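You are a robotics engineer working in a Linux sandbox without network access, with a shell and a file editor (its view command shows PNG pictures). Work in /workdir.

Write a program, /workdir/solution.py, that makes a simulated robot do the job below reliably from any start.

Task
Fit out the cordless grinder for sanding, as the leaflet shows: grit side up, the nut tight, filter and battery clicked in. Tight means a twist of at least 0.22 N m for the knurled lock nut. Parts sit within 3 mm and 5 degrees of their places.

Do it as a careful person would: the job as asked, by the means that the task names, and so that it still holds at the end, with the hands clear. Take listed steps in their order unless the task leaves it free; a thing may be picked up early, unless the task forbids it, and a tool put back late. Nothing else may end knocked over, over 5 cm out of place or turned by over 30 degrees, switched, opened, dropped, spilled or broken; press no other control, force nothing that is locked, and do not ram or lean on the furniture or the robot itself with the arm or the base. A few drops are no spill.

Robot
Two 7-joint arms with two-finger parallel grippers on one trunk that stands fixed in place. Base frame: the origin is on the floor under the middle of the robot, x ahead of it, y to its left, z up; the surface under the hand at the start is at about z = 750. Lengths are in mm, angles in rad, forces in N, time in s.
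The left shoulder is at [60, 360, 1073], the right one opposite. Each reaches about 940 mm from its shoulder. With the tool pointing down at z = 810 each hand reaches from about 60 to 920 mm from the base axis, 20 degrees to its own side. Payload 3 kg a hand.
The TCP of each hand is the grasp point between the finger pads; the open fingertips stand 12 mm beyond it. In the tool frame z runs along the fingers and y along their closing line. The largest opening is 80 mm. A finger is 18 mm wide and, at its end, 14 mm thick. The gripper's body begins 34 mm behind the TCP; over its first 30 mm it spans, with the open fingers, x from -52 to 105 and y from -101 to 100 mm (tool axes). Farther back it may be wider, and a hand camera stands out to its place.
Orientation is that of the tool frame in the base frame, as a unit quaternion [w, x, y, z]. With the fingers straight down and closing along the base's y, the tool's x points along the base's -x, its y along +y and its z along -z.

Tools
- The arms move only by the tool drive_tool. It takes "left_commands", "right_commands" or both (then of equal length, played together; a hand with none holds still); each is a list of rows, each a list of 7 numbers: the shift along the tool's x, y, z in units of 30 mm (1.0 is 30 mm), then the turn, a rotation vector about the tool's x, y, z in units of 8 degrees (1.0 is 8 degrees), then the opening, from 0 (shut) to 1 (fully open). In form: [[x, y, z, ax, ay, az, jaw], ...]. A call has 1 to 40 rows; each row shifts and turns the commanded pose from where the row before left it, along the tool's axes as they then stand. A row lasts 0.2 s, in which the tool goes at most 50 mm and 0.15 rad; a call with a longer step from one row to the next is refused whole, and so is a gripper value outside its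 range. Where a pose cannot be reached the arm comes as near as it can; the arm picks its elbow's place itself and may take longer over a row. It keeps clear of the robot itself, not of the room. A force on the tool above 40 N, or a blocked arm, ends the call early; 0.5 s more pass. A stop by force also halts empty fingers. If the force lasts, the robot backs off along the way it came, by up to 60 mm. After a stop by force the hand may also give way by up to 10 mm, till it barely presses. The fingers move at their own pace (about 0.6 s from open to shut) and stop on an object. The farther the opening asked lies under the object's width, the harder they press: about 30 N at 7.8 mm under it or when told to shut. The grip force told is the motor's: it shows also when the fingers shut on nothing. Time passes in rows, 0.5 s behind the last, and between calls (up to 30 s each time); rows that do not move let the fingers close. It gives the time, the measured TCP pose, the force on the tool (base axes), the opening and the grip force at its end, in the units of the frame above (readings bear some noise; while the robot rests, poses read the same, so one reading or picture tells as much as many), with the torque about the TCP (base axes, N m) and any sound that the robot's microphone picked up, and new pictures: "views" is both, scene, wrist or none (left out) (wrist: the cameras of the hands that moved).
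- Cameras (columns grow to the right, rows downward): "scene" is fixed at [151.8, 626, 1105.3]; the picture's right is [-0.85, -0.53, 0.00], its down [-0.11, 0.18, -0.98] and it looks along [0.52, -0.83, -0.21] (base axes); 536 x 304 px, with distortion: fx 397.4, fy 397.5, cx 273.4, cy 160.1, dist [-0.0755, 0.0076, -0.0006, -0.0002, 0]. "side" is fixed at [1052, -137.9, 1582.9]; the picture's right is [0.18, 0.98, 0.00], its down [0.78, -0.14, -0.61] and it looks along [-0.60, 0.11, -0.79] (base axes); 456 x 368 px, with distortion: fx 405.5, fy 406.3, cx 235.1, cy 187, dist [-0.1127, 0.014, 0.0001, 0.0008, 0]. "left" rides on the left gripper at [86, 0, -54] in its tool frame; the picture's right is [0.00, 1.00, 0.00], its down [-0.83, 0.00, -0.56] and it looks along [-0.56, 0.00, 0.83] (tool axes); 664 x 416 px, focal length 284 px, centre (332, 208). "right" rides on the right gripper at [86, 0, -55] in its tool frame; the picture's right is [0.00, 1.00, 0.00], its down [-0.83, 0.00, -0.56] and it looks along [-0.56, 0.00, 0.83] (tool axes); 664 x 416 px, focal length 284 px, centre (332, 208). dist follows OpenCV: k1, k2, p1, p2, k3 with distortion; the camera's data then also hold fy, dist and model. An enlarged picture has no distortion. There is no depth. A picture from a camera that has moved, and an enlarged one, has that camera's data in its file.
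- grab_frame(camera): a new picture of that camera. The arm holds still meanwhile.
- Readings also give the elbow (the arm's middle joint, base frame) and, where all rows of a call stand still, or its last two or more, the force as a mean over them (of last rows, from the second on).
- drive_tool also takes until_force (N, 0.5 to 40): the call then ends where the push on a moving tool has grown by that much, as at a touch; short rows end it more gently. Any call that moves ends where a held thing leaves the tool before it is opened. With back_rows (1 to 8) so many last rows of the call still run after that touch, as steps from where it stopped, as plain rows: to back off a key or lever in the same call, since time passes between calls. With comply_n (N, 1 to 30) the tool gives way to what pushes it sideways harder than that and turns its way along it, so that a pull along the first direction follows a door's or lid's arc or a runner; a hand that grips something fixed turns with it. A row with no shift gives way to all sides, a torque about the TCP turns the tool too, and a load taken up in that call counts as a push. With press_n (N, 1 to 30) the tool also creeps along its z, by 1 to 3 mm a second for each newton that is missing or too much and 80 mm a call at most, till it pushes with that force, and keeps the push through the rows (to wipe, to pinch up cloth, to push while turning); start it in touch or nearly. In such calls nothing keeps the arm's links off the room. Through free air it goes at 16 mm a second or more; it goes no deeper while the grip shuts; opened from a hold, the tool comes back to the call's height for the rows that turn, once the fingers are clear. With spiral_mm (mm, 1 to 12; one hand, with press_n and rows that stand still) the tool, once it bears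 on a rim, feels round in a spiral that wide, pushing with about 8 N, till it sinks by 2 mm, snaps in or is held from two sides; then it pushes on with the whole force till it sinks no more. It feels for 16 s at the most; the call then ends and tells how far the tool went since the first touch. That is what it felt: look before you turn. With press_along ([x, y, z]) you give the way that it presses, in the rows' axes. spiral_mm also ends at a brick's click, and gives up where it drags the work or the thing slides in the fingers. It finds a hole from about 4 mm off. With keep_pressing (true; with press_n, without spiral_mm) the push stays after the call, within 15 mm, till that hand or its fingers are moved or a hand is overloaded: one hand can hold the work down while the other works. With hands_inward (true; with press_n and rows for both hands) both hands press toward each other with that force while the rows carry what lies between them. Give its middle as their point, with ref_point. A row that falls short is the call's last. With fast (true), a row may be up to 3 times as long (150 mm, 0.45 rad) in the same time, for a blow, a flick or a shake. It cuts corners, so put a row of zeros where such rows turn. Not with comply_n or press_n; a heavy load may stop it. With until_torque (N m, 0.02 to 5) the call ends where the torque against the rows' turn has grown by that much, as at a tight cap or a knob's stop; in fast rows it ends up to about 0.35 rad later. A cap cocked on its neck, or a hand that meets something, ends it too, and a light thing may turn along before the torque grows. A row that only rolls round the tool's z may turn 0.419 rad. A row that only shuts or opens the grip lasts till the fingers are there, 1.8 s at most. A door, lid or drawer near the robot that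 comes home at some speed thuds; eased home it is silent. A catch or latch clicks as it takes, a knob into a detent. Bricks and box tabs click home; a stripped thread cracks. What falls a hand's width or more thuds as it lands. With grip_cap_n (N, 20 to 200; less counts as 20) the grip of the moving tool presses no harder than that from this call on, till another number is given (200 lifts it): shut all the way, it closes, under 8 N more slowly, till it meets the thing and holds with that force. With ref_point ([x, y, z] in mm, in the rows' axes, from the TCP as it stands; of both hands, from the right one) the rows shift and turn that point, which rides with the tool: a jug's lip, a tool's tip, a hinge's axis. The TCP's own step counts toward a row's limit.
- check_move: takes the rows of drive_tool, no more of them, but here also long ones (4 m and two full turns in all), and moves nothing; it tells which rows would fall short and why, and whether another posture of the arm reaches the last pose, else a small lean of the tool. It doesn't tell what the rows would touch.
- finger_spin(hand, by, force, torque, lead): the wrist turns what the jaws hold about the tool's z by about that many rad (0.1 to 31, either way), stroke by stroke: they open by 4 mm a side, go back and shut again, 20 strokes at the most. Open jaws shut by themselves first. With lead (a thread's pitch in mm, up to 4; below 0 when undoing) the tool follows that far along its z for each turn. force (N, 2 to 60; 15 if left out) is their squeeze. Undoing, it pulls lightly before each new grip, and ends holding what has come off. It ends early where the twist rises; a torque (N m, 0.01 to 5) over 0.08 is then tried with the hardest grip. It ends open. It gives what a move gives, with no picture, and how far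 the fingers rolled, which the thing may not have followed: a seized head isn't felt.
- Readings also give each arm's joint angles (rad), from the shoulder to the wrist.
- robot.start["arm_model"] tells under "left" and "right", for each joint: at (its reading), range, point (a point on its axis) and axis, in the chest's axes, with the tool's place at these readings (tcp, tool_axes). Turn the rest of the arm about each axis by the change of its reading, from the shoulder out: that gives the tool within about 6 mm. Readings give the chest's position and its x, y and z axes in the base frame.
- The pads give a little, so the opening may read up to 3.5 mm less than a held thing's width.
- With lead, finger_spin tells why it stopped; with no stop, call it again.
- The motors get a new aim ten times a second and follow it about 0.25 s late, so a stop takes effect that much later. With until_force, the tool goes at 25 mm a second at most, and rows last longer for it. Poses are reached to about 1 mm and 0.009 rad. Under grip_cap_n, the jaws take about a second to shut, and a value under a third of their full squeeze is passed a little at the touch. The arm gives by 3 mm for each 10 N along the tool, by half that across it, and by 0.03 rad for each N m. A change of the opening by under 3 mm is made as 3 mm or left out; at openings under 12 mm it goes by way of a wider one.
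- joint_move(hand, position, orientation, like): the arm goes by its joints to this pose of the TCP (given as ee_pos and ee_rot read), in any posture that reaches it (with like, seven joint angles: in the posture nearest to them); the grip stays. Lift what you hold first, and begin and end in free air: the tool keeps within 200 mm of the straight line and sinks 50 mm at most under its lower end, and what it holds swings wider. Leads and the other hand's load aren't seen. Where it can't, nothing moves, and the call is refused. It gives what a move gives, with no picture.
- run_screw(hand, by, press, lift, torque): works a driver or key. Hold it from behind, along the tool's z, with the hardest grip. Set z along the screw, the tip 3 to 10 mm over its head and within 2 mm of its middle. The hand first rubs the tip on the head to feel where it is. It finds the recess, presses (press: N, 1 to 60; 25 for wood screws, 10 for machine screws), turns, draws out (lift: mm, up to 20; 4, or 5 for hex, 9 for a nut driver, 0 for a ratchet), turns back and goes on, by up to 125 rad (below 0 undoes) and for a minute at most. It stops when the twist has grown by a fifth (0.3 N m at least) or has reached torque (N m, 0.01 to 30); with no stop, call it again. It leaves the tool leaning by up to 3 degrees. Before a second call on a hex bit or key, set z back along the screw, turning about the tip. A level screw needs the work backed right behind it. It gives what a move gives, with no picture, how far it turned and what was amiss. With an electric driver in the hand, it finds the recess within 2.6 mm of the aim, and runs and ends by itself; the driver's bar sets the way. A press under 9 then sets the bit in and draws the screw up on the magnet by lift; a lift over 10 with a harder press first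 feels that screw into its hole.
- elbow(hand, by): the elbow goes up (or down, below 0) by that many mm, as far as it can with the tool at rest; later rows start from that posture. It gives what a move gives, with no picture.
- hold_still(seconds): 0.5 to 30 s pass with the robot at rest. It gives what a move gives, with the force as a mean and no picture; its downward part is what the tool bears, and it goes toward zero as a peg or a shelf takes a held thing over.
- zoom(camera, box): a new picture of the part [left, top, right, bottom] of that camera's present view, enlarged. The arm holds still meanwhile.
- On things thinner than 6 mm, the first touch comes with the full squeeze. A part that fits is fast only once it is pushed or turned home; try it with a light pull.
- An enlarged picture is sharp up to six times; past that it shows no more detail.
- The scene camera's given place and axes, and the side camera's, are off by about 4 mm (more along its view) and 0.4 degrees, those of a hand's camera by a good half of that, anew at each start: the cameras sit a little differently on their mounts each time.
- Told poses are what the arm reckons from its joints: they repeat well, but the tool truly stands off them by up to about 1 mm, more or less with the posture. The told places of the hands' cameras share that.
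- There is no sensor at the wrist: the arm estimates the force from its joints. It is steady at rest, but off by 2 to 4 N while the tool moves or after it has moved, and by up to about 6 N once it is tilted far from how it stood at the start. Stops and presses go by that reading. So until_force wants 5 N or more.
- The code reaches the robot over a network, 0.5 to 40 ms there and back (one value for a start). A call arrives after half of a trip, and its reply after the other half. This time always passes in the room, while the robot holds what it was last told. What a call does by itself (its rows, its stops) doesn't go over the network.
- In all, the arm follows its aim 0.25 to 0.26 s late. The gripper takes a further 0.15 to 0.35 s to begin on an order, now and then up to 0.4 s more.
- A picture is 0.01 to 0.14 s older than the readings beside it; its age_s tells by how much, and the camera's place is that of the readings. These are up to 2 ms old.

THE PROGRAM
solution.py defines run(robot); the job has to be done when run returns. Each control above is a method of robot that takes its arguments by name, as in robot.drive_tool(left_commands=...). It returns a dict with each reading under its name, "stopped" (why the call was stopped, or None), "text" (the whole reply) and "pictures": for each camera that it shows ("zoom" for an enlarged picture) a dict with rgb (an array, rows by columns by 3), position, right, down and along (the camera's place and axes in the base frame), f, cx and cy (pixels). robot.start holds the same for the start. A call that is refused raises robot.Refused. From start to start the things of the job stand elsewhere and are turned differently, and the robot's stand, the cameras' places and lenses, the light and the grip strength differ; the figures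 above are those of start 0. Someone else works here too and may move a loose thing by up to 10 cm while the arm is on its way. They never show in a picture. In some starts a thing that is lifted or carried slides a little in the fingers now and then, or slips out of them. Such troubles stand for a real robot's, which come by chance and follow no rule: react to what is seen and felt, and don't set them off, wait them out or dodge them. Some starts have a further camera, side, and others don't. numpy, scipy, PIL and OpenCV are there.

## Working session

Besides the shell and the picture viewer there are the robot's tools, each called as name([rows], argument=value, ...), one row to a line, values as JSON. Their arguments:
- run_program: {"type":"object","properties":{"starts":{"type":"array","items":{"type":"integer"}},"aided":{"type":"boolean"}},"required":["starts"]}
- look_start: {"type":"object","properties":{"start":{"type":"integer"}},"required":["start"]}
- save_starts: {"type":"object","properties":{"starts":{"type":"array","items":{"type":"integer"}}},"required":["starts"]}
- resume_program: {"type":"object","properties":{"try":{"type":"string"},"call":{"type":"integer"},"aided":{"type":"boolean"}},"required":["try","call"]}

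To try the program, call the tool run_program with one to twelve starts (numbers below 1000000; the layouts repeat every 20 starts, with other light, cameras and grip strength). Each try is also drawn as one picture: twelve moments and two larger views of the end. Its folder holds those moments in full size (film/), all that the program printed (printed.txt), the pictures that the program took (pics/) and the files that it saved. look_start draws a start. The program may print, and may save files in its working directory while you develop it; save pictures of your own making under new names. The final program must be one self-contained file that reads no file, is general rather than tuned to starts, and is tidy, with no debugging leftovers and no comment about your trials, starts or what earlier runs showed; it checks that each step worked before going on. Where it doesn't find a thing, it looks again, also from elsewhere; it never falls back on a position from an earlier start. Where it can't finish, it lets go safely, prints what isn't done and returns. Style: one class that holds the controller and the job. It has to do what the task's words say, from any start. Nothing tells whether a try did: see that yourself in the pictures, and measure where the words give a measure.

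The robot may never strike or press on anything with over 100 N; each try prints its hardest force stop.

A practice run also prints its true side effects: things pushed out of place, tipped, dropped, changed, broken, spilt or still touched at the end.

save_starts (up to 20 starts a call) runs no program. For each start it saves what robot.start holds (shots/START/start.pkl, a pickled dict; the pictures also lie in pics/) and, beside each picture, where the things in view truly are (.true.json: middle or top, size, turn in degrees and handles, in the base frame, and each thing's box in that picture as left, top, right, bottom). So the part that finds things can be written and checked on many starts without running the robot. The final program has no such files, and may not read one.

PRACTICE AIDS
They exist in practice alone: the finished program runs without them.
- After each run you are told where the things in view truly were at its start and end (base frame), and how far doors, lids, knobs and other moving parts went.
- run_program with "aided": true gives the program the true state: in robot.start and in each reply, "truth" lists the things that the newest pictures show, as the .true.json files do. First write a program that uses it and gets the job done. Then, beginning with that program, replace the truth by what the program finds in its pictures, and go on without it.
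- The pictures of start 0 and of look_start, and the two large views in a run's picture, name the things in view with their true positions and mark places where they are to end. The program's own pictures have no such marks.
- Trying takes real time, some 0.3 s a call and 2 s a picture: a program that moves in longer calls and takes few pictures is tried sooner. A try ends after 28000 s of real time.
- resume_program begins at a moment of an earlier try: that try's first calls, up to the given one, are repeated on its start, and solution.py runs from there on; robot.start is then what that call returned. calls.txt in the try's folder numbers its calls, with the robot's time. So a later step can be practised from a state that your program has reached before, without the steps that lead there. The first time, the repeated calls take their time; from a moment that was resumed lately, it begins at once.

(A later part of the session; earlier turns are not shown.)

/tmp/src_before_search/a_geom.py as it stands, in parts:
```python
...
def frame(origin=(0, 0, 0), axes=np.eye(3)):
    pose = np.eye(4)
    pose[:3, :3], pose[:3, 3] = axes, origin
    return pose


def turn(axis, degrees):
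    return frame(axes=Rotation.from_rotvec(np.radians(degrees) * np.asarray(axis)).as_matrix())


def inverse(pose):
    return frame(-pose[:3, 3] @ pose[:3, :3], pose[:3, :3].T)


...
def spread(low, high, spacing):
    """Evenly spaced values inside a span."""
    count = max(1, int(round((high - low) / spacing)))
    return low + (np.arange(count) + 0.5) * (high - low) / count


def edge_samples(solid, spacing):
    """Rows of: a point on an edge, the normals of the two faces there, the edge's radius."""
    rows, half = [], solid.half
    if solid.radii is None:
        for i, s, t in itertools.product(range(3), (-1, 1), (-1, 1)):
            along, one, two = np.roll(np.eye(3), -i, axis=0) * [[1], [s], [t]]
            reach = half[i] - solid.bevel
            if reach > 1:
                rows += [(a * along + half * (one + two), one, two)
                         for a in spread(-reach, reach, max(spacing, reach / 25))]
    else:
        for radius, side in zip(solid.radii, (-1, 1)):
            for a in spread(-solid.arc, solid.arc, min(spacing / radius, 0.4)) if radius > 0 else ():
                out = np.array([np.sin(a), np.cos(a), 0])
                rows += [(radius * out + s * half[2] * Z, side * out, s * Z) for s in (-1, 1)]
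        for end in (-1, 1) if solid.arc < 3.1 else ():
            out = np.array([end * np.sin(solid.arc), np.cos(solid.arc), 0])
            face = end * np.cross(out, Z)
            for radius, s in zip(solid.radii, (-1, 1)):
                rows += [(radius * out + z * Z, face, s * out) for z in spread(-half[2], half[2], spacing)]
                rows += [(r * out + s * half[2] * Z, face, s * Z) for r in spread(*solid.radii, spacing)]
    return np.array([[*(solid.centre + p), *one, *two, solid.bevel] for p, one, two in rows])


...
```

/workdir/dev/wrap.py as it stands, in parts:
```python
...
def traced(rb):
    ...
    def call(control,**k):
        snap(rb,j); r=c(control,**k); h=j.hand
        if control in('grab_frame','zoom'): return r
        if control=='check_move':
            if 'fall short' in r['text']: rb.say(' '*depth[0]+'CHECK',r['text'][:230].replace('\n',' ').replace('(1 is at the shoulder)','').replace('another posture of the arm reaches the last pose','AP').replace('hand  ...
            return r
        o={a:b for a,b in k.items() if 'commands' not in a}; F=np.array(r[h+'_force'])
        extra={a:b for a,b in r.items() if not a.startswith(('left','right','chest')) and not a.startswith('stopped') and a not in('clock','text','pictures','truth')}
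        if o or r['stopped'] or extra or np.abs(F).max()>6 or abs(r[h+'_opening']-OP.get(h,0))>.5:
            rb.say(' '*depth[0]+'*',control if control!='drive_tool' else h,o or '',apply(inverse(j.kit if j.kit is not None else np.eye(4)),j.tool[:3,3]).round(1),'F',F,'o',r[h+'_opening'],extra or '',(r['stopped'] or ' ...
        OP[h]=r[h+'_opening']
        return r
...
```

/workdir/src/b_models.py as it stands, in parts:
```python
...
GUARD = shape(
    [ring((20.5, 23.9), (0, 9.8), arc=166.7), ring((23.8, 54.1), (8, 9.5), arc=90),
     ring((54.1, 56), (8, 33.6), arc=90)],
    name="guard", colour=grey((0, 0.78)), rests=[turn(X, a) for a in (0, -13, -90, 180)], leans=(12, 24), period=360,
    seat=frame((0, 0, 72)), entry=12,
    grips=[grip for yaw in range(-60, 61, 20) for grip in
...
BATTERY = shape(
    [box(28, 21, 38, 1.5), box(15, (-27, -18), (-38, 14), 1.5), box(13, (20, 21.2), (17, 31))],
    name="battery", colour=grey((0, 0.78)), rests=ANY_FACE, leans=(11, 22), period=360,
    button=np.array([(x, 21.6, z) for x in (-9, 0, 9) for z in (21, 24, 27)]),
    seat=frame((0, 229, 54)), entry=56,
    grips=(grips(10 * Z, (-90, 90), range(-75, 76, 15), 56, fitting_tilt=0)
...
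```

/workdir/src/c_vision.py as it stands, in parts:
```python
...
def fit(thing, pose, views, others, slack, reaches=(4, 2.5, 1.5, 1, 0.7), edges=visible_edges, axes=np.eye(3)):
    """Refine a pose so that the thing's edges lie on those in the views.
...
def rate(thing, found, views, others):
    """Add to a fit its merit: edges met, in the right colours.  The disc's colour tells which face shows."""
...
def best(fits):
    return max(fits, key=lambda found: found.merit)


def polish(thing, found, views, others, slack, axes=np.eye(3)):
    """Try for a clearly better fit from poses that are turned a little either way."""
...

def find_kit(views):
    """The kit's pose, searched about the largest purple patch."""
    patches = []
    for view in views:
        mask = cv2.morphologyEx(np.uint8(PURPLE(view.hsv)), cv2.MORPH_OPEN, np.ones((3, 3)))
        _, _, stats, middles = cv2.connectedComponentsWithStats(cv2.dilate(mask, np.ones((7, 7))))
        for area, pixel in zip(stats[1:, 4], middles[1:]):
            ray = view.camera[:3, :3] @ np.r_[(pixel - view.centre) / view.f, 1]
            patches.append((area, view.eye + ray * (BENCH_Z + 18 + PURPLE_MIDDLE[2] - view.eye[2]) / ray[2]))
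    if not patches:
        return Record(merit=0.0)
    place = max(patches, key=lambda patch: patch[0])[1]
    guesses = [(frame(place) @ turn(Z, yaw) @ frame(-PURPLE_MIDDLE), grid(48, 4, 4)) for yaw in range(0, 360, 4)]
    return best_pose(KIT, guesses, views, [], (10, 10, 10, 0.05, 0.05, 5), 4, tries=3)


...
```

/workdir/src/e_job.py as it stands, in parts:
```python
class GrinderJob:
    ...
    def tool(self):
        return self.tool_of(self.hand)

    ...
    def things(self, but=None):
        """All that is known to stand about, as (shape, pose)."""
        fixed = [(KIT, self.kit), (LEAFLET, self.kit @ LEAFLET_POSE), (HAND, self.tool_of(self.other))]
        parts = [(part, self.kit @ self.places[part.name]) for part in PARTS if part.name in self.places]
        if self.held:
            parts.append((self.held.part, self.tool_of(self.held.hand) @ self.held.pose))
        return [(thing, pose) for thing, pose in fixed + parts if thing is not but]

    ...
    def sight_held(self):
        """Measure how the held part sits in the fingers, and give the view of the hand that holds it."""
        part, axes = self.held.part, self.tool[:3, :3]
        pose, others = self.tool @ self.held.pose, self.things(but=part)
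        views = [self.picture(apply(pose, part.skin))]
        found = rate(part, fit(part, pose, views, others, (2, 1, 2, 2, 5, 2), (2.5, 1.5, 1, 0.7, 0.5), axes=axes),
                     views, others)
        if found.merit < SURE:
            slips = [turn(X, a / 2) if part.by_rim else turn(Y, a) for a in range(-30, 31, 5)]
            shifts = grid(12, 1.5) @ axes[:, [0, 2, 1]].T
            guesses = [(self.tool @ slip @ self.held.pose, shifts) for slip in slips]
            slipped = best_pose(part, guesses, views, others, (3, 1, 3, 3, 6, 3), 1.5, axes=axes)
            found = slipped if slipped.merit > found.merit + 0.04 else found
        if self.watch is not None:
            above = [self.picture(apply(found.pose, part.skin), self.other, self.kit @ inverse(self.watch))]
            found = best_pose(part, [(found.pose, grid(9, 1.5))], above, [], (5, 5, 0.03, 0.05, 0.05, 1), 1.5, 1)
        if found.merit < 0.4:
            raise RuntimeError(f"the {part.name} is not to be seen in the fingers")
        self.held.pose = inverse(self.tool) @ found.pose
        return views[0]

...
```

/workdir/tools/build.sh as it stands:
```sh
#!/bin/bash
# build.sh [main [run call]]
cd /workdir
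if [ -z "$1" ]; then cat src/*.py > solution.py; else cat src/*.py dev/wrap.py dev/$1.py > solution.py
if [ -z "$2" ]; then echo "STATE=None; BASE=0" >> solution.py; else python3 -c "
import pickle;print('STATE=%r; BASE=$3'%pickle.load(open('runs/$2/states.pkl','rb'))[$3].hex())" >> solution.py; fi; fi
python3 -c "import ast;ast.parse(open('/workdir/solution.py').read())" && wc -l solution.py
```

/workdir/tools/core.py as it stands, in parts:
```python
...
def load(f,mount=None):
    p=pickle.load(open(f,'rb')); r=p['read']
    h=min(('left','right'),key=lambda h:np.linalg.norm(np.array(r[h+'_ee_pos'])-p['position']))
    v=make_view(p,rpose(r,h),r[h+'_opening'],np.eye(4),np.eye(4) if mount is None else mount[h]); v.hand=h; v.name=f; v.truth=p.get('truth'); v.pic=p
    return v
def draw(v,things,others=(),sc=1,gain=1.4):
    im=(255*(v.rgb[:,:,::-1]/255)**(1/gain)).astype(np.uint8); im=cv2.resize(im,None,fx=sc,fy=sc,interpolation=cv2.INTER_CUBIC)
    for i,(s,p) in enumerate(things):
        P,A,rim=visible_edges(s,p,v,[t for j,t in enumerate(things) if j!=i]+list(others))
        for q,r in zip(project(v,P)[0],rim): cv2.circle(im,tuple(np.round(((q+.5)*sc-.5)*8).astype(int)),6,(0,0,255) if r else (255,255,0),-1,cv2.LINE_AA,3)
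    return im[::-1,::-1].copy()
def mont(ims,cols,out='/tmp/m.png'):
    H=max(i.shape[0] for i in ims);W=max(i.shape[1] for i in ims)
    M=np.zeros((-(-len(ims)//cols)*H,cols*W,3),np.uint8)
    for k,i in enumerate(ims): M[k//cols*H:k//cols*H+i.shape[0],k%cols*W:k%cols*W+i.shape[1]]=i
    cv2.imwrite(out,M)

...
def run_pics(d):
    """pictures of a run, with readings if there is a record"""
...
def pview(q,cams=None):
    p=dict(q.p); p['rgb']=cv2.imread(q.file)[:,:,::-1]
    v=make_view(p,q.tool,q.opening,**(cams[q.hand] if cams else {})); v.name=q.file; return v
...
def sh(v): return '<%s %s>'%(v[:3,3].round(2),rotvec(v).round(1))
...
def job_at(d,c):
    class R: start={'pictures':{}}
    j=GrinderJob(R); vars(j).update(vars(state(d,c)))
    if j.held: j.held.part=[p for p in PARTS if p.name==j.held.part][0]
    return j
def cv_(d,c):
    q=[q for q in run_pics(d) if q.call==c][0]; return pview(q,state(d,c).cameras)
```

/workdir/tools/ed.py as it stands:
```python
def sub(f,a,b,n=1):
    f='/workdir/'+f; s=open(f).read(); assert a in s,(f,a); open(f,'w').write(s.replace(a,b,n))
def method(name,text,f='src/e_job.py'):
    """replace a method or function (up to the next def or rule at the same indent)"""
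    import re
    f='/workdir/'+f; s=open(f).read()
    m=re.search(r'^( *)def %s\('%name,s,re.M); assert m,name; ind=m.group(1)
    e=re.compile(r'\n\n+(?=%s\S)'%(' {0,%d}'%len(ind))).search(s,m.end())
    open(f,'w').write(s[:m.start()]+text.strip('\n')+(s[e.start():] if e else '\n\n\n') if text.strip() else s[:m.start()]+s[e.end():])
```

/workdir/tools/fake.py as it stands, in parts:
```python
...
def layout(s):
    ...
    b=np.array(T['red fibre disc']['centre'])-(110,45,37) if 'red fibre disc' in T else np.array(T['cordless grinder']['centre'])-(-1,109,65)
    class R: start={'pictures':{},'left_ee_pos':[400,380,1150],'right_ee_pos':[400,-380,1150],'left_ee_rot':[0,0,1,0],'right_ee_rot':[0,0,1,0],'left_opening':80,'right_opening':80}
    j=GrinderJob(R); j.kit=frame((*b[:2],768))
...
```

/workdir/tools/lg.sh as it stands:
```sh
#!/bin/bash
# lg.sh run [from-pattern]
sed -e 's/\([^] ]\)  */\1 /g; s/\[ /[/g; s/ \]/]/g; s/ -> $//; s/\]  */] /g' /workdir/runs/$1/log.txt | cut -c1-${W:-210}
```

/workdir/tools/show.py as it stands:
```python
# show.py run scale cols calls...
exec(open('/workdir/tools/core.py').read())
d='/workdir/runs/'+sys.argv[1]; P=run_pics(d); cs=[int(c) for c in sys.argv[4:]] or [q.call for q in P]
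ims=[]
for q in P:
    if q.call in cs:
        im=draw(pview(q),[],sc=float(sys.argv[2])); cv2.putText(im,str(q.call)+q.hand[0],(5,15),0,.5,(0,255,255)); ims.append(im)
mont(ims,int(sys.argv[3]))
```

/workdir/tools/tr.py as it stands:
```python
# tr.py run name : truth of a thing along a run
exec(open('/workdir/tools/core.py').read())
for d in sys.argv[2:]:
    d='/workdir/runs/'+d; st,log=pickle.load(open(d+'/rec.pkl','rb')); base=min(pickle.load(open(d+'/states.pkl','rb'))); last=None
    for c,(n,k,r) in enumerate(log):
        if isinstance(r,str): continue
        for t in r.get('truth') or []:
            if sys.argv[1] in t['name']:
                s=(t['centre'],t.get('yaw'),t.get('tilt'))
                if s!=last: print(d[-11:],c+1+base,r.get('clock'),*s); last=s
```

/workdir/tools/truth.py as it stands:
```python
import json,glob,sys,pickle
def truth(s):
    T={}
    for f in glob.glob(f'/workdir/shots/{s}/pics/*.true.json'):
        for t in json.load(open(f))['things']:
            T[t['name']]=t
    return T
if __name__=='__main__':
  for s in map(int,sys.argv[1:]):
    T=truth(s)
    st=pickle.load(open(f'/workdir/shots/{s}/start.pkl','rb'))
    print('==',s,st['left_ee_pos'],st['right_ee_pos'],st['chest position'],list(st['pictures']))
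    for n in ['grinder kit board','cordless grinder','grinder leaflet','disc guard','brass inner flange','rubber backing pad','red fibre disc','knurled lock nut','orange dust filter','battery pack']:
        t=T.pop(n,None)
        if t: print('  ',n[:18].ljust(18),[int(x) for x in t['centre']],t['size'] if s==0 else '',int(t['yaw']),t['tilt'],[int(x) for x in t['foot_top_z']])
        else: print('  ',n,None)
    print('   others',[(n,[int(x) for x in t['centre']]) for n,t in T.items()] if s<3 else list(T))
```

View /tmp/m.png

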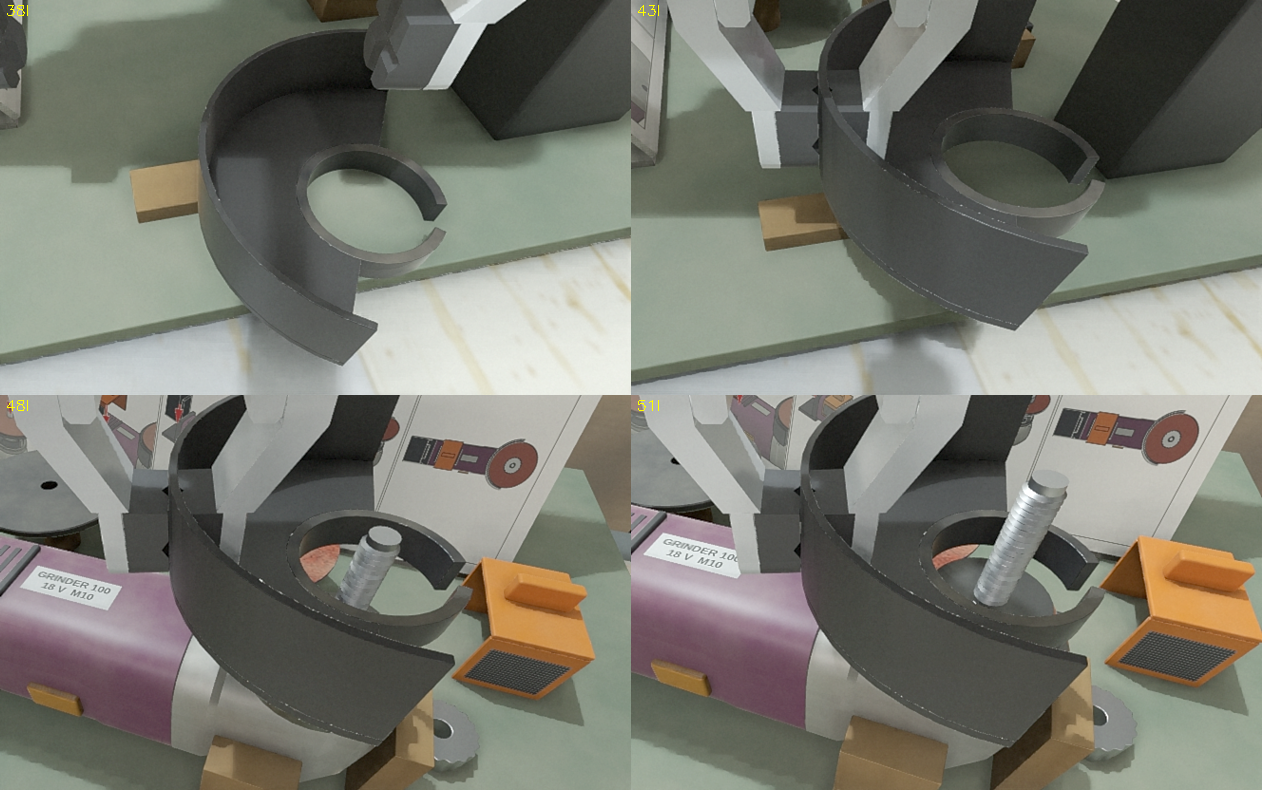

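```bash
cd /workdir && cat > /tmp/e.py <<'EOF'
exec(open('/workdir/tools/ed.py').read())
sub('src/a_geom.py','''for z in spread(-half[2], half[2], spacing)]
                rows += [(r * out + s * half[2] * Z, face, s * Z) for r in spread(*solid.radii, spacing)]''','''for z in spread(-half[2], half[2], spacing / 3)]
                rows += [(r * out + s * half[2] * Z, face, s * Z) for r in spread(*solid.radii, spacing / 2)]''')
sub('src/c_vision.py','''def find_kit(''','''def settle_yaw(found, views, others):
    """The best of the guard's fits from poses turned about its axis, which only its few end edges tell apart."""
    return best(rate(GUARD, fit(GUARD, found.pose @ turn(Z, yaw), views, others, (1, 1, 1, 1, 1, 3), (1.5, 1, 0.7, 0.5)),
                     views, others) for yaw in np.arange(-10, 11, 2.5))


def find_kit(''')
EOF
python3 /tmp/e.py; python3 - <<'EOF'
exec(open('/workdir/tools/core.py').read())
for r in ('033_start14','033_start5','033_start9','033_start4','033_start1','033_start12','032_start15','031_start5'):
  d='runs/'+r; o=[]
  for q in run_pics(d):
    if q.zoom and 'disc guard' in q.truth and len(o)<5:
        try: j=job_at(d,q.call)
        except KeyError: continue
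        if j.held and j.held.part is GUARD:
            e=lambda P:(np.degrees(np.arctan2(-P[1,1],-P[0,1]))-q.truth['disc guard']['yaw']+180)%360-180
            P=j.tool@j.held.pose; v=[pview(q,j.cameras)]; ot=j.things(but=GUARD); t=time.time()
            f0=rate(GUARD,fit(GUARD,P,v,ot,(1,1,1,1,1,3),(1.5,1,.7,.5)),v,ot)
            f=settle_yaw(Record(pose=P),v,ot); o.append('%d:%.1f(%.2f)>%.1f(%.2f)'%(q.call,e(P),f0.merit,e(f.pose),f.merit))
  print(r,' '.join(o),'%.1fs'%(time.time()-t))
EOF
```

```text
033_start14 43:-5.2(0.74)>-0.5(0.94) 48:-5.9(0.79)>-0.4(0.95) 51:-5.6(0.71)>-0.1(0.96) 55:-7.1(0.80)>0.2(0.97) 58:-7.1(0.74)>0.2(0.96) 0.7s
033_start5 45:-4.2(0.70)>0.0(0.95) 50:-3.8(0.74)>-0.1(0.93) 53:-4.1(0.76)>-0.2(0.93) 57:-3.4(0.76)>0.3(0.92) 0.7s
033_start9 37:-0.7(0.94)>-0.7(0.94) 42:0.2(0.95)>0.2(0.95) 45:-0.3(0.92)>-0.2(0.92) 49:-0.4(0.94)>-0.3(0.94) 0.6s
033_start4 42:-0.3(0.95)>-0.3(0.95) 47:0.3(0.95)>0.3(0.95) 50:-0.2(0.93)>-0.1(0.94) 54:-0.2(0.95)>-0.1(0.95) 0.6s
033_start1 63:-0.0(0.91)>-0.1(0.91) 68:-0.4(0.94)>-0.4(0.94) 71:-0.1(0.92)>0.0(0.93) 74:-0.1(0.93)>0.1(0.93) 78:0.1(0.94)>0.0(0.94) 0.6s
033_start12 56:0.3(0.95)>0.3(0.95) 61:-0.3(0.97)>-0.3(0.97) 64:-0.4(0.96)>-0.4(0.97) 68:0.2(0.96)>0.3(0.97) 0.6s
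032_start15 47:0.1(0.92)>0.1(0.92) 52:0.1(0.91)>0.1(0.91) 70:0.4(0.94)>0.4(0.94) 75:-0.2(0.95)>-0.1(0.95) 78:0.1(0.95)>0.3(0.95) 0.7s
031_start5 43:-5.3(0.71)>0.3(0.95) 48:-4.1(0.74)>0.5(0.93) 51:-3.7(0.72)>0.7(0.93) 55:-3.5(0.76)>0.8(0.92) 0.8s
```

```bash
cd /workdir && cat > /tmp/e.py <<'EOF'
exec(open('/workdir/tools/ed.py').read())
sub('src/e_job.py','''        if self.watch is not None:
            above =''','''        if part is GUARD:
            found = settle_yaw(found, views, others)
        if self.watch is not None:
            above =''')
EOF
python3 /tmp/e.py; python3 tools/tr.py guard 032_start15 | tail -8; W=130 tools/lg.sh 032_start15 | grep -n "DROP\|level_guard\|LIES\|keep_guard"; tools/build.sh m_all
```

```text
032_start15 77 114.0 [654.0, -113.0, 874.0] -90.0 0
032_start15 80 115.1 [655.0, -112.0, 872.0] -90.0 1
032_start15 81 117.2 [656.0, -112.0, 857.0] -90.0 1
032_start15 83 118.9 [655.0, -111.0, 857.0] -90.0 1
032_start15 84 121.2 [656.0, -111.0, 857.0] -90.0 2
032_start15 127 182.1 [655.0, -111.0, 857.0] -90.0 2
032_start15 136 200.1 [650.0, -106.0, 860.0] -92.0 18
032_start15 167 236.9 [652.0, -109.0, 858.0] -84.0 14
125:[135] DROP backing pad <[-17.7 32. 175.1] [-85.6 27.5 69.3]>
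144:[158] LIES backing pad [-19.48 26.35 111.12] 21
172:[187] LIES fibre disc [110.18 43.07 36.13] 0
187:[199] DROP filter <[33.1 70.5 138.4] [0.2 0.5 -0.]>
208:[225] LIES filter [69.83 146.21 24.64] 163
1814 solution.py
```

run_program(starts=[1,4], aided=true)

```text
start 1: the program ran to its end; ended at 881 s after 390 calls; force stops 1, the hardest at 40 N; side effects: sg battery is still touched; picture: runs/034_start1/film.png
truly, at the start (base frame, mm): disc guard middle [688.0, 264.0, 770.0], turned 152.0 degrees; brass inner flange middle [449.0, -310.0, 754.0], turned 130.0 degrees; rubber backing pad middle [715.0, 0.0, 803.0], turned -90.0 degrees; red fibre disc middle [715.0, -135.0, 805.0], turned -90.0 degrees; knurled lock nut middle [692.0, -223.0, 774.0], turned 76.0 degrees; orange dust filter middle [710.0, -285.0, 793.0], turned -90.0 degrees; battery pack middle [572.0, 237.0, 787.0], turned 90.0 degrees; glue spreader middle [575.0, 555.0, 1021.0], turned -65.0 degrees; cordless grinder middle [604.0, -71.0, 833.0], turned -90.0 degrees; used sanding disc middle [535.0, 405.0, 851.0], turned -90.0 degrees; grinder pad middle [535.0, 405.0, 844.0], turned to 0.0 degrees (shut 0.0, open 360.0); grinder kit board middle [720.0, -85.0, 785.0], turned -90.0 degrees; cut-off glue bottle middle [575.0, 555.0, 885.0], turned -90.0 degrees; angle grinder middle [656.0, 405.0, 786.0], turned 180.0 degrees; flat file middle [605.0, 325.0, 752.0], turned 3.0 degrees; grinder switch middle [633.0, 439.0, 780.0], slid to 0.0 (shut 0.0, open 11.0)
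truly, at the end (base frame, mm): disc guard middle [605.0, -162.0, 857.0], turned -91.0 degrees; brass inner flange middle [605.0, -180.0, 856.0], turned -140.0 degrees; rubber backing pad middle [605.0, -181.0, 868.0], turned 155.0 degrees; red fibre disc middle [604.0, -179.0, 876.0], turned 179.0 degrees; knurled lock nut middle [605.0, -180.0, 882.0], turned 37.0 degrees; orange dust filter middle [605.0, -30.0, 831.0], turned -90.0 degrees; battery pack middle [406.0, 390.0, 1126.0], turned -65.0 degrees; glue spreader middle [575.0, 555.0, 1021.0], turned -65.0 degrees; used sanding disc middle [535.0, 405.0, 851.0], turned -90.0 degrees; grinder pad middle [535.0, 405.0, 844.0], turned to 0.0 degrees (shut 0.0, open 360.0); cut-off glue bottle middle [575.0, 555.0, 885.0], turned -90.0 degrees; laminate chip middle [475.0, 485.0, 751.0], turned -65.0 degrees; angle grinder middle [656.0, 405.0, 786.0], turned 180.0 degrees; grinder switch middle [633.0, 439.0, 780.0], slid to 0.0 (shut 0.0, open 11.0); laminate chip middle [390.0, -365.0, 751.0], turned -30.0 degrees
truly, parts that move: grinder pad turns from 0 (shut) to 360 (open) degrees: 0 at the start, 0 to 0 on the way, 0 at the end; grinder switch slides from 0 (shut) to 11 (open) mm: 0 at the start, 0 to 0 on the way, 0 at the end; spindle lock button slides from 0 (shut) to 4 (open) mm: -0 at the start, -0 to -0 on the way, -0 at the end
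Fitting the battery: stopped in row 2 (left hand): the force on the tool passed its limit at 40 N (the readings are from after the stop); the commanded pose is now the measured one.
Fitting the battery: no free way for the left hand.
Fitting the battery: no free way for the left hand.
Fitting the battery: no free way for the left hand.
Fitting the battery: no free way for the left hand.
Fitting the battery: no free way for the left hand.
Fitting the battery: no free way for the left hand.
Fitting the battery: no free way for the left hand.
Trouble: the battery could not be fitted.
Trouble: no free way for the left hand.
Not in place: battery.

start 4: the program ran to its end; ended at 647 s after 396 calls; force stops 1, the hardest at 50 N; side effects: none; picture: runs/034_start4/film.png
truly, at the start (base frame, mm): disc guard middle [710.0, 147.0, 785.0], turned -90.0 degrees; brass inner flange middle [539.0, -24.0, 772.0], turned 80.0 degrees; rubber backing pad middle [715.0, 0.0, 803.0], turned -90.0 degrees; red fibre disc middle [715.0, -135.0, 805.0], turned -90.0 degrees; knurled lock nut middle [676.0, -211.0, 774.0], turned 2.0 degrees; orange dust filter middle [710.0, -285.0, 793.0], turned -90.0 degrees; battery pack middle [595.0, 251.0, 774.0], turned 80.0 degrees; used sanding disc middle [535.0, 405.0, 851.0], turned -90.0 degrees; grinder pad middle [535.0, 405.0, 844.0], turned to 0.0 degrees (shut 0.0, open 360.0); flat file middle [605.0, 325.0, 752.0], turned 3.0 degrees; cordless grinder middle [604.0, -71.0, 833.0], turned -90.0 degrees; angle grinder middle [656.0, 405.0, 786.0], turned 180.0 degrees; glue spreader middle [575.0, 555.0, 1021.0], turned -65.0 degrees; cut-off glue bottle middle [575.0, 555.0, 885.0], turned -90.0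 degrees; grinder kit board middle [720.0, -85.0, 785.0], turned -90.0 degrees; grinder leaflet middle [866.0, -85.0, 901.0], turned -90.0 degrees
truly, at the end (base frame, mm): disc guard middle [570.0, -122.0, 859.0], turned -100.0 degrees; brass inner flange middle [567.0, -142.0, 857.0], turned -8.0 degrees; rubber backing pad middle [567.0, -143.0, 869.0], turned -99.0 degrees; red fibre disc middle [657.0, -54.0, 769.0], turned -117.0 degrees; knurled lock nut middle [635.0, -181.0, 774.0], turned -5.0 degrees; orange dust filter middle [523.0, 7.0, 792.0], turned 178.0 degrees; battery pack middle [601.0, 280.0, 774.0], turned 172.0 degrees; glue spreader middle [575.0, 555.0, 1021.0], turned -65.0 degrees; used sanding disc middle [535.0, 405.0, 851.0], turned -90.0 degrees; grinder pad middle [535.0, 405.0, 844.0], turned to 0.0 degrees (shut 0.0, open 360.0); cut-off glue bottle middle [575.0, 555.0, 885.0], turned -90.0 degrees; angle grinder middle [656.0, 405.0, 786.0], turned 180.0 degrees; laminate chip middle [390.0, -365.0, 751.0], turned -30.0 degrees
truly, parts that move: grinder pad turns from 0 (shut) to 360 (open) degrees: 0 at the start, 0 to 0 on the way, 0 at the end
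Fitting the lock nut: the lock nut is no longer where it was.
Fitting the lock nut: no free way for the right hand.
Fitting the lock nut: stopped in row 5 (right hand): the force on the tool passed its limit at 50 N (the readings are from after the stop); the commanded pose is now the measured one.
Fitting the lock nut: the filter slipped out of the fingers.
Fitting the lock nut: there is no room to grip the lock nut.
Fitting the lock nut: there is no room to grip the lock nut.
Fitting the lock nut: there is no room to grip the lock nut.
Fitting the lock nut: there is no room to grip the lock nut.
Trouble: the lock nut could not be fitted.
Not in place: lock nut, filter, battery.
```

```bash
cd /workdir; W=200 tools/lg.sh 034_start4 | sed -n '/install lock nut/,$p' | grep -v "sight_kit\|take_stock\|is_fitted" | head -64
```

```text
[241] install lock nut !! the lock nut could not be fitted
[241] screw_on lock nut !! the lock nut is no longer where it was
[241] fetch lock nut !! the lock nut is no longer where it was
[241] plan_fitting lock nut
[241] make_room lock nut !! the lock nut is no longer where it was
[241] move_aside lock nut !! the lock nut is no longer where it was
[241] plan_move lock nut None -> {hand=right grip={pose=<[-0.3 0.1 9.9] [21.6 163.7 -2.8]> width=36 cost=1.50 fits=False} target=<[89.9 280.1 6.] [0. 0. 30.]>}
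[241] take lock nut {hand=right grip={pose=<[-0.3 0.1 9.9] [21.6 163.7 -2.8]> width=36 cost=1.50 fits=False} target=<[89.9 280.1 6.] [0. 0. 30.]>} !! the lock nut is no longer where it was
[241] approach lock nut {hand=right grip={pose=<[-0.3 0.1 9.9] [21.6 163.7 -2.8]> width=36 cost=1.50 fits=False} target=<[89.9 280.1 6.] [0. 0. 30.]>} !! the lock nut is no longer where it was
[241] travel <[400. 390. 1150.] [0. 180. 0.]> -> 3 calls j [2.3 0.9 -2.6 2.5 0.4 1.4 -0.5] e [-30. 178. 1329.] (6s)
[245] * joint_move {'hand': 'left', 'position': [400.0, 390.0, 1150.0], 'orientation': [0, 0, 1, 0], 'like': [0.0, -0.6, 0.0, 2.4, 0.0, 1.3, 0.0]} [-203.9 569.8 382.9] F [-1. -0.1 0.4] o 5.1 
[245] travel <[786.9 -168.7 891.5] [19.6 170.5 17.1]> -> 3 calls j [0.4 0.8 -0.2 1.5 0.4 0.7 0.2] e [319. -267. 1249.] (5s)
[249] sight lock nut <[188. 21.5 70.3] [14. 5.5 3.4]> -> <[189.8 23.6 70.] [14. 5.9 3.6]> m0.55 n144
[250] recover
[250] back_off
[252] survey [lock nut] [181.26 12.36 123.75] -> (5s)
[252] look_at [60. 12.36 0.] -> view
[252] travel <[642. -167.9 1006.9] [-0. -161. -0.]> -> 2 calls j [0.5 0.5 -0.3 1.6 0.2 1.4 0.2] e [256. -277. 1321.]
[255] sight lock nut <[188. 21.5 70.3] [14. 5.5 3.4]> -> <[192.2 22.6 72.8] [17.2 37.5 -0.8]> m0.82 n121
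[256] sight filter <[105.3 -103.9 -2.6] [0.2 0.3 0.2]> -> <[105.6 -106.2 -2.] [-0.2 -0.2 0.1]> m0.92 n259
[257] screw_on lock nut !! no free way for the right hand
[257] fetch lock nut !! no free way for the right hand
[257] plan_fitting lock nut
[257] make_room lock nut -> (235s)
[257] move_aside lock nut -> False
[257] plan_move lock nut None
[257] blocks filter lock nut -> False
[257] plan_move lock nut
[257] drag lock nut -> True (233s)
[257] plan_drag lock nut -> {shift=[-192.14 -182.49 0.] hand=right grip={pose=<[-23.7 10. 28.5] [-29.1 116.7 -22.2]> width=-14} tool=<[191.4 22.2 103.1] [-27. 152.9 6.]> cost=1.29}
[257] approach lock nut {shift=[-192.14 -182.49 0.] hand=right grip={pose=<[-23.7 10. 28.5] [-29.1 116.7 -22.2]> width=-14} tool=<[191.4 22.2 103.1] [-27. 152.9 6.]> cost=1.29} -> <[788.3 -166. 845.6]
[257] travel <[778.6 -163.8 919.5] [-27.2 153.1 6.1]> -> 2 calls j [0.4 0.6 -0.1 1.7 0.3 0.4 -0.3] e [295. -272. 1282.] (4s)
[260] sight lock nut <[192.2 22.6 72.8] [17.2 37.5 -0.8]> -> <[180.1 14.6 77.7] [15. 48.3 -13.7]> m0.93 n77
[261] travel <[784.1 -162.4 926.7] [-16.2 167.9 -1.3]> -> 2 calls j [0.5 0.7 -0.3 1.5 0.2 0.8 -0.] e [302. -252. 1263.]
[264] sight lock nut <[180.1 14.6 77.7] [15. 48.3 -13.7]> -> <[183.6 14.6 77.6] [15.7 49.8 -14.]> m0.87 n79
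[265] straddle lock nut <[797.1 -163.7 882.8] [-15.7 169.1 -0.2]> 0
[266] * right [179.4 17.8 158.6] F [1. 0. -0.2] o 0.0 
[267] * right {'until_force': 9} [192.1 17.2 114.8] F [0.5 -1.4 -0.3] o 0.0 
[268] * right {'until_force': 6} [192.6 16.5 94.] F [0.7 0. 1.] o 0.0 
[269] * right {'press_n': 8, 'press_along': [0.174758271755542, 0.014030737233648973, 0.9845113939745423]} [48.8 -120.4 15.8] F [5.5 -2.1 3.8] o 0.0 
[270] * right {'press_n': 8, 'press_along': [0.174758271755542, 0.014030737233648973, 0.9845113939745423]} [3.5 -160.8 13.7] F [5.2 6.2 6.8] o 0.0 
[272] back_off
[273] * right [3.8 -160.8 28.4] F [-0.2 0. -1.2] o 14.1 
[274] survey [lock nut] [-8.59 -167.91 77.57] -> (145s)
[274] look_at [-8.59 -167.91 0.] -> view (8s)
[274] travel <[573.8 -349.2 1007.1] [-0. -161. -0.]> -> 4 calls j [0.3 0.2 -0.3 2. 0. 1.3 -0.] e [191. -345. 1372.] (5s)
[279] * right [-31.6 -168.4 237.6] F [0.9 0.7 -0.3] o 79.8 
[280] sight lock nut <[-8.6 -167.9 77.6] [15.7 49.8 -14.]> -> <[-10.5 -178.2 78.2] [52.4 54.4 -36.7]> m0.15 n123
[281] sight filter <[105.6 -106.2 -2.] [-0.2 -0.2 0.1]> -> <[105.1 -105.5 -2.] [1.7 0.1 3.8]> m0.06 n250
[282] search filter view [105.07 -105.49 -2.04] -> <[33. -201.2 -2.] [-0.5 -0.3 16.2]> (14s)
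[283] search lock nut view [-10.51 -178.21 78.18] -> None (50s)
[292] look_at [-48.59 -77.91 0.] -> view
[292] travel <[533.5 -259.3 1007.] [-0. -161. -0.]> -> 2 calls j [0.4 0.1 -0.2 2.1 0.1 1.3 0.2] e [162. -336. 1382.]
[295] search lock nut view [-10.51 -178.21 78.18] -> None (49s)
[304] look_at [-48.59 -257.91 0.] -> view
[304] travel <[534.1 -439.3 1007.2] [-0. -161. -0.]> -> 2 calls j [0.2 0.1 -0.3 2.1 -0. 1.3 -0.2] e [162. -369. 1383.]
[307] sight filter <[33. -201.2 -2.] [-0.5 -0.3 16.2]> -> <[32.4 -200.4 -1.7] [0.1 0.2 16.3]> m0.97 n195
[308] search lock nut view [-10.51 -178.21 78.18] -> <[-75.4 -216. 0.2] [-79.5 3.3 -4.]> (11s)
[309] plan_fitting lock nut
[309] make_room lock nut !! no free way for the right hand
[309] move_aside lock nut -> False
[309] plan_move lock nut None
[309] blocks filter lock nut -> False
[309] plan_move lock nut
```

```bash
cd /workdir && W=220 tools/lg.sh 034_start1 | sed -n '/install battery/,$p' | grep -v "sight_kit\|take_stock\|is_fitted\| approach\| take " | head -44
```

```text
[366] install battery !! the battery could not be fitted
[366] click_in battery !! mit at 40 N (the readings are from after the stop)
[366] fetch battery !! mit at 40 N (the readings are from after the stop)
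[366] plan_fitting battery
[366] make_room battery !! mit at 40 N (the readings are from after the stop)
[366] move_aside battery !! mit at 40 N (the readings are from after the stop)
[366] plan_move battery None -> {hand=left grip={pose=<[-0. -4.3 -0.] [-69.3 69.3 69.3]> width=56 cost=8 fits=False} target=<[-30. 325. 21.2] [-69.3 -69.3 69.3]>}
[366] travel <[400. -550. 1150.] [0. 180. 0.]> -> 2 calls j [0.2 -0.6 -0.6 2.4 -0.3 1.4 -0.2] e [-64. -431. 1367.] (4s)
[368] travel <[573.2 251.3 827.4] [86.3 -146.2 21.4]> -> 2 calls j [0.2 0.4 0. 2.3 0.6 0.5 0.7] e [247. 328. 1339.]
[370] * left [-32.4 432. 60.9] F [-1.7 1.9 2.1] o 80.1 
[371] sight battery <[-32.3 418.3 13.1] [-104.3 19.9 -26.6]> -> <[-33.3 419.3 13.2] [-104.5 19.2 -26.4]> m0.96 n219
[372] straddle battery <[572.8 238.4 786.1] [87.2 -146. 21.9]> 70
[373] * left [-33.1 433. 59.1] F [-0.8 1.6 2.2] o 70.0 
[374] * left {'until_force': 9} [-32.9 420.9 16.9] F [0. 0.3 2.4] o 70.0 
[375] * left [-33.4 420.7 16.9] F [-0.4 0.3 2.3] o 56.0 
[376] * left {'until_force': 15} [-32.8 421. 42.3] F [-2.6 1.8 2.] o 55.7 
[376] sight_held -> in hand <[-6.5 0. -0.7] [51. -49. -80.2]> at <[-29.8 426.7 41.2] [-129.8 25.5 -24.6]> m0.53
[377] set_down <[-30. 325. 21.2] [-69.3 -69.3 69.3]> !! mit at 40 N (the readings are from after the stop)
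[377] travel <[581.4 142.8 811.5] [174.3 0.4 -39.9]> !! mit at 40 N (the readings are from after the stop)
[381] * left [-24.8 325.3 56.4] F [1.7 0.5 1.6] o 55.7 {'stops so far': '1, the hardest at 40 N'} stopped in row 2 (left hand): the force on the tool passed its limit at 40 N (the readings are from after the stop)
[381] recover !! no free way for the left hand
[381] sight_held -> in hand <[1.9 -0.2 -1.] [30.9 -30.6 -86.5]> at <[-22.6 325.6 56.5] [-87. -87.6 56.9]> m0.63
[382] let_go !! no free way for the left hand
[382] set_down <[-92. 42.9 38.] [0. 0. 0.]> !! no free way for the left hand
[382] travel <[512.7 -140. 833.3] [-30.8 30.6 86.4]> !! no free way for the left hand
[382] recover !! no free way for the left hand
[382] sight_held -> in hand <[0.5 -0.1 11.6] [32.5 -31.5 -86.1]> at <[-29.5 325.2 45.8] [-86. -86.2 57.4]> m0.43 (67s)
[383] let_go !! no free way for the left hand
[383] set_down <[-92. 42.9 38.] [0. 0. 0.]> !! no free way for the left hand
[383] travel <[513. -147.1 822.8] [-32.4 31.4 86.]> !! no free way for the left hand
[383] recover !! no free way for the left hand
[383] sight_held -> in hand <[-1.5 -0.2 13.] [32.7 -32.1 -87.2]> at <[-31.8 325.2 45.4] [-84.6 -87. 57.7]> m0.61 (56s)
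[384] let_go !! no free way for the left hand
[384] set_down <[-92. 42.9 38.] [0. 0. 0.]> !! no free way for the left hand
[384] travel <[512.9 -146.6 820.5] [-32.6 32.1 87.]> !! no free way for the left hand
[384] recover !! no free way for the left hand
[384] sight_held -> in hand <[-1.4 -0.3 12.9] [32.7 -32.1 -87.4]> at <[-31.7 325.3 45.4] [-84.4 -87.2 57.7]> m0.63 (62s)
[385] let_go !! no free way for the left hand
[385] set_down <[-92. 42.9 38.] [0. 0. 0.]> !! no free way for the left hand
[385] travel <[512.8 -146.6 820.7] [-32.6 32.1 87.2]> !! no free way for the left hand
[385] recover !! no free way for the left hand
[385] sight_held -> in hand <[-1.1 -0.5 12.7] [32.7 -31.7 -87.5]> at <[-31.3 325.5 45.4] [-84.5 -87.3 57.2]> m0.57 (48s)
[386] let_go !! no free way for the left hand
[386] set_down <[-92. 42.9 38.] [0. 0. 0.]> !! no free way for the left hand
```

```bash
cd /workdir && python3 tools/tr.py battery 034_start1 | tail -8; python3 - <<'EOF'
exec(open('/workdir/tools/core.py').read())
st,log=pickle.load(open('runs/034_start1/rec.pkl','rb'))
for c in range(376,383):
    n,k,r=log[c-1]; print(c,n,len(k.get('left_commands',[])),r.get('left_ee_pos'),r.get('left_joint angles'),r.get('left_elbow'),r['text'][:150].replace('\n',' ') if n=='check_move' else '')
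print(np.round(log[380][1]['left_commands'],2))
EOF
python3 tools/show.py 034_start1 0.95 2 372 377 382 371; ls runs/034_start1/film
```

```text
/034_start1 375 744.0 [573.0, 239.0, 786.0] 90.0 104
/034_start1 376 746.4 [576.0, 237.0, 786.0] 90.0 104
/034_start1 379 748.1 [576.0, 237.0, 812.0] 90.0 104
/034_start1 380 755.6 [566.0, 141.0, 818.0] 4.0 64
/034_start1 381 756.6 [565.0, 143.0, 806.0] 3.0 64
/034_start1 382 None [565.0, 142.0, 806.0] 3.0 64
/034_start1 383 None [565.0, 143.0, 806.0] 3.0 64
/034_start1 390 880.5 [406.0, 390.0, 1126.0] -67.0 90
376 drive_tool 5 [573.3, 238.8, 811.1] [0.169, 0.41, 0.042, 2.29, 0.648, 0.459, 0.705] [257.9, 322.0, 1330.0] 
377 zoom 0 None None None 
378 check_move 8 None None None every row is in reach
379 drive_tool 2 [572.8, 238.6, 836.2] [0.183, 0.346, 0.023, 2.307, 0.609, 0.504, 0.747] [241.0, 324.9, 1341.9] 
380 drive_tool 35 [581.8, 142.0, 837.0] [-0.176, 0.7, 0.586, 1.794, -0.201, 1.171, -2.648] [319.9, 359.8, 1271.1] 
381 drive_tool 2 [581.0, 143.1, 825.1] [-0.169, 0.723, 0.578, 1.792, -0.209, 1.159, -2.642] [325.0, 360.0, 1264.0] 
382 zoom 0 None None None 
[[ 0.18 -0.02  0.39  0.01 -0.01 -0.01  0.  ]
 [ 0.18 -0.02  0.39  0.01 -0.01 -0.01  0.  ]]
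00_0s.png
01_40s.png
02_92s.png
03_125s.png
04_172s.png
05_217s.png
06_278s.png
07_345s.png
08_433s.png
09_590s.png
10_738s.png
11_881s.png
```

View /tmp/m.png

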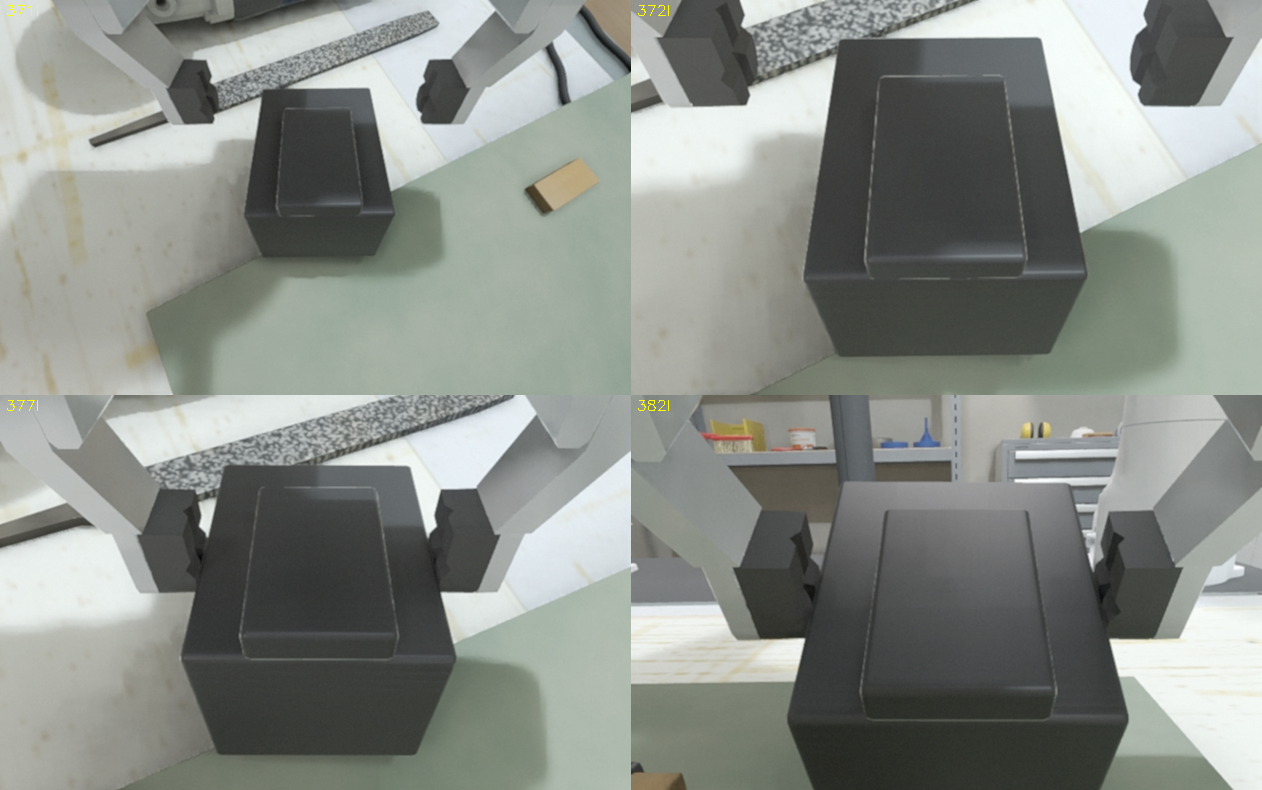

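```bash
cd /workdir && python3 - <<'EOF'
exec(open('/workdir/tools/core.py').read())
d='runs/034_start1'; ims=[]
j=job_at(d,372); v=cv_(d,372); ims.append(draw(v,[(BATTERY,j.kit@j.places['battery'])],sc=.95))
j=job_at(d,376); v=cv_(d,377); P=j.tool@j.held.pose; ot=j.things(but=BATTERY); print(sh(j.held.pose))
ims.append(draw(v,[(BATTERY,P)],sc=.95))
for dy in (-4,-2,0,2,4):
    f=rate(BATTERY,fit(BATTERY,j.tool@frame(dy*Y)@j.held.pose,[v],ot,(2,1,2,2,5,2),(2.5,1.5,1,.7,.5),axes=j.tool[:3,:3]),[v],ot); print(dy,f.merit,f.support,sh(inverse(j.tool)@f.pose))
f=polish(BATTERY,f,[v],ot,(5,5,5,10,10,10)); print(f.merit,sh(inverse(j.tool)@f.pose))
mont(ims,2)
EOF
```

```text
<[ 0.22 -0.23  3.92] [ 69.4 -69.  -69.2]>
-4 0.330187547067208 0.330187547067208 <[ 1.6  -4.11  4.86] [ 68.8 -69.2 -68.6]>
-2 0.3563098464130792 0.3563098464130792 <[-1.15 -2.02  3.88] [ 70.9 -72.2 -68. ]>
0 0.4562125895814047 0.4562125895814047 <[1.52 0.24 3.3 ] [ 69.2 -69.2 -69. ]>
2 0.40348437646187657 0.40348437646187657 <[-1.25  1.95  4.25] [ 69.8 -69.1 -68.2]>
4 0.3707242967880671 0.3707242967880671 <[0.98 3.35 4.1 ] [ 69.2 -67.7 -69.4]>
0.5201828931702716 <[-0.79  0.17  3.31] [ 60.4 -65.1 -80.8]>
```

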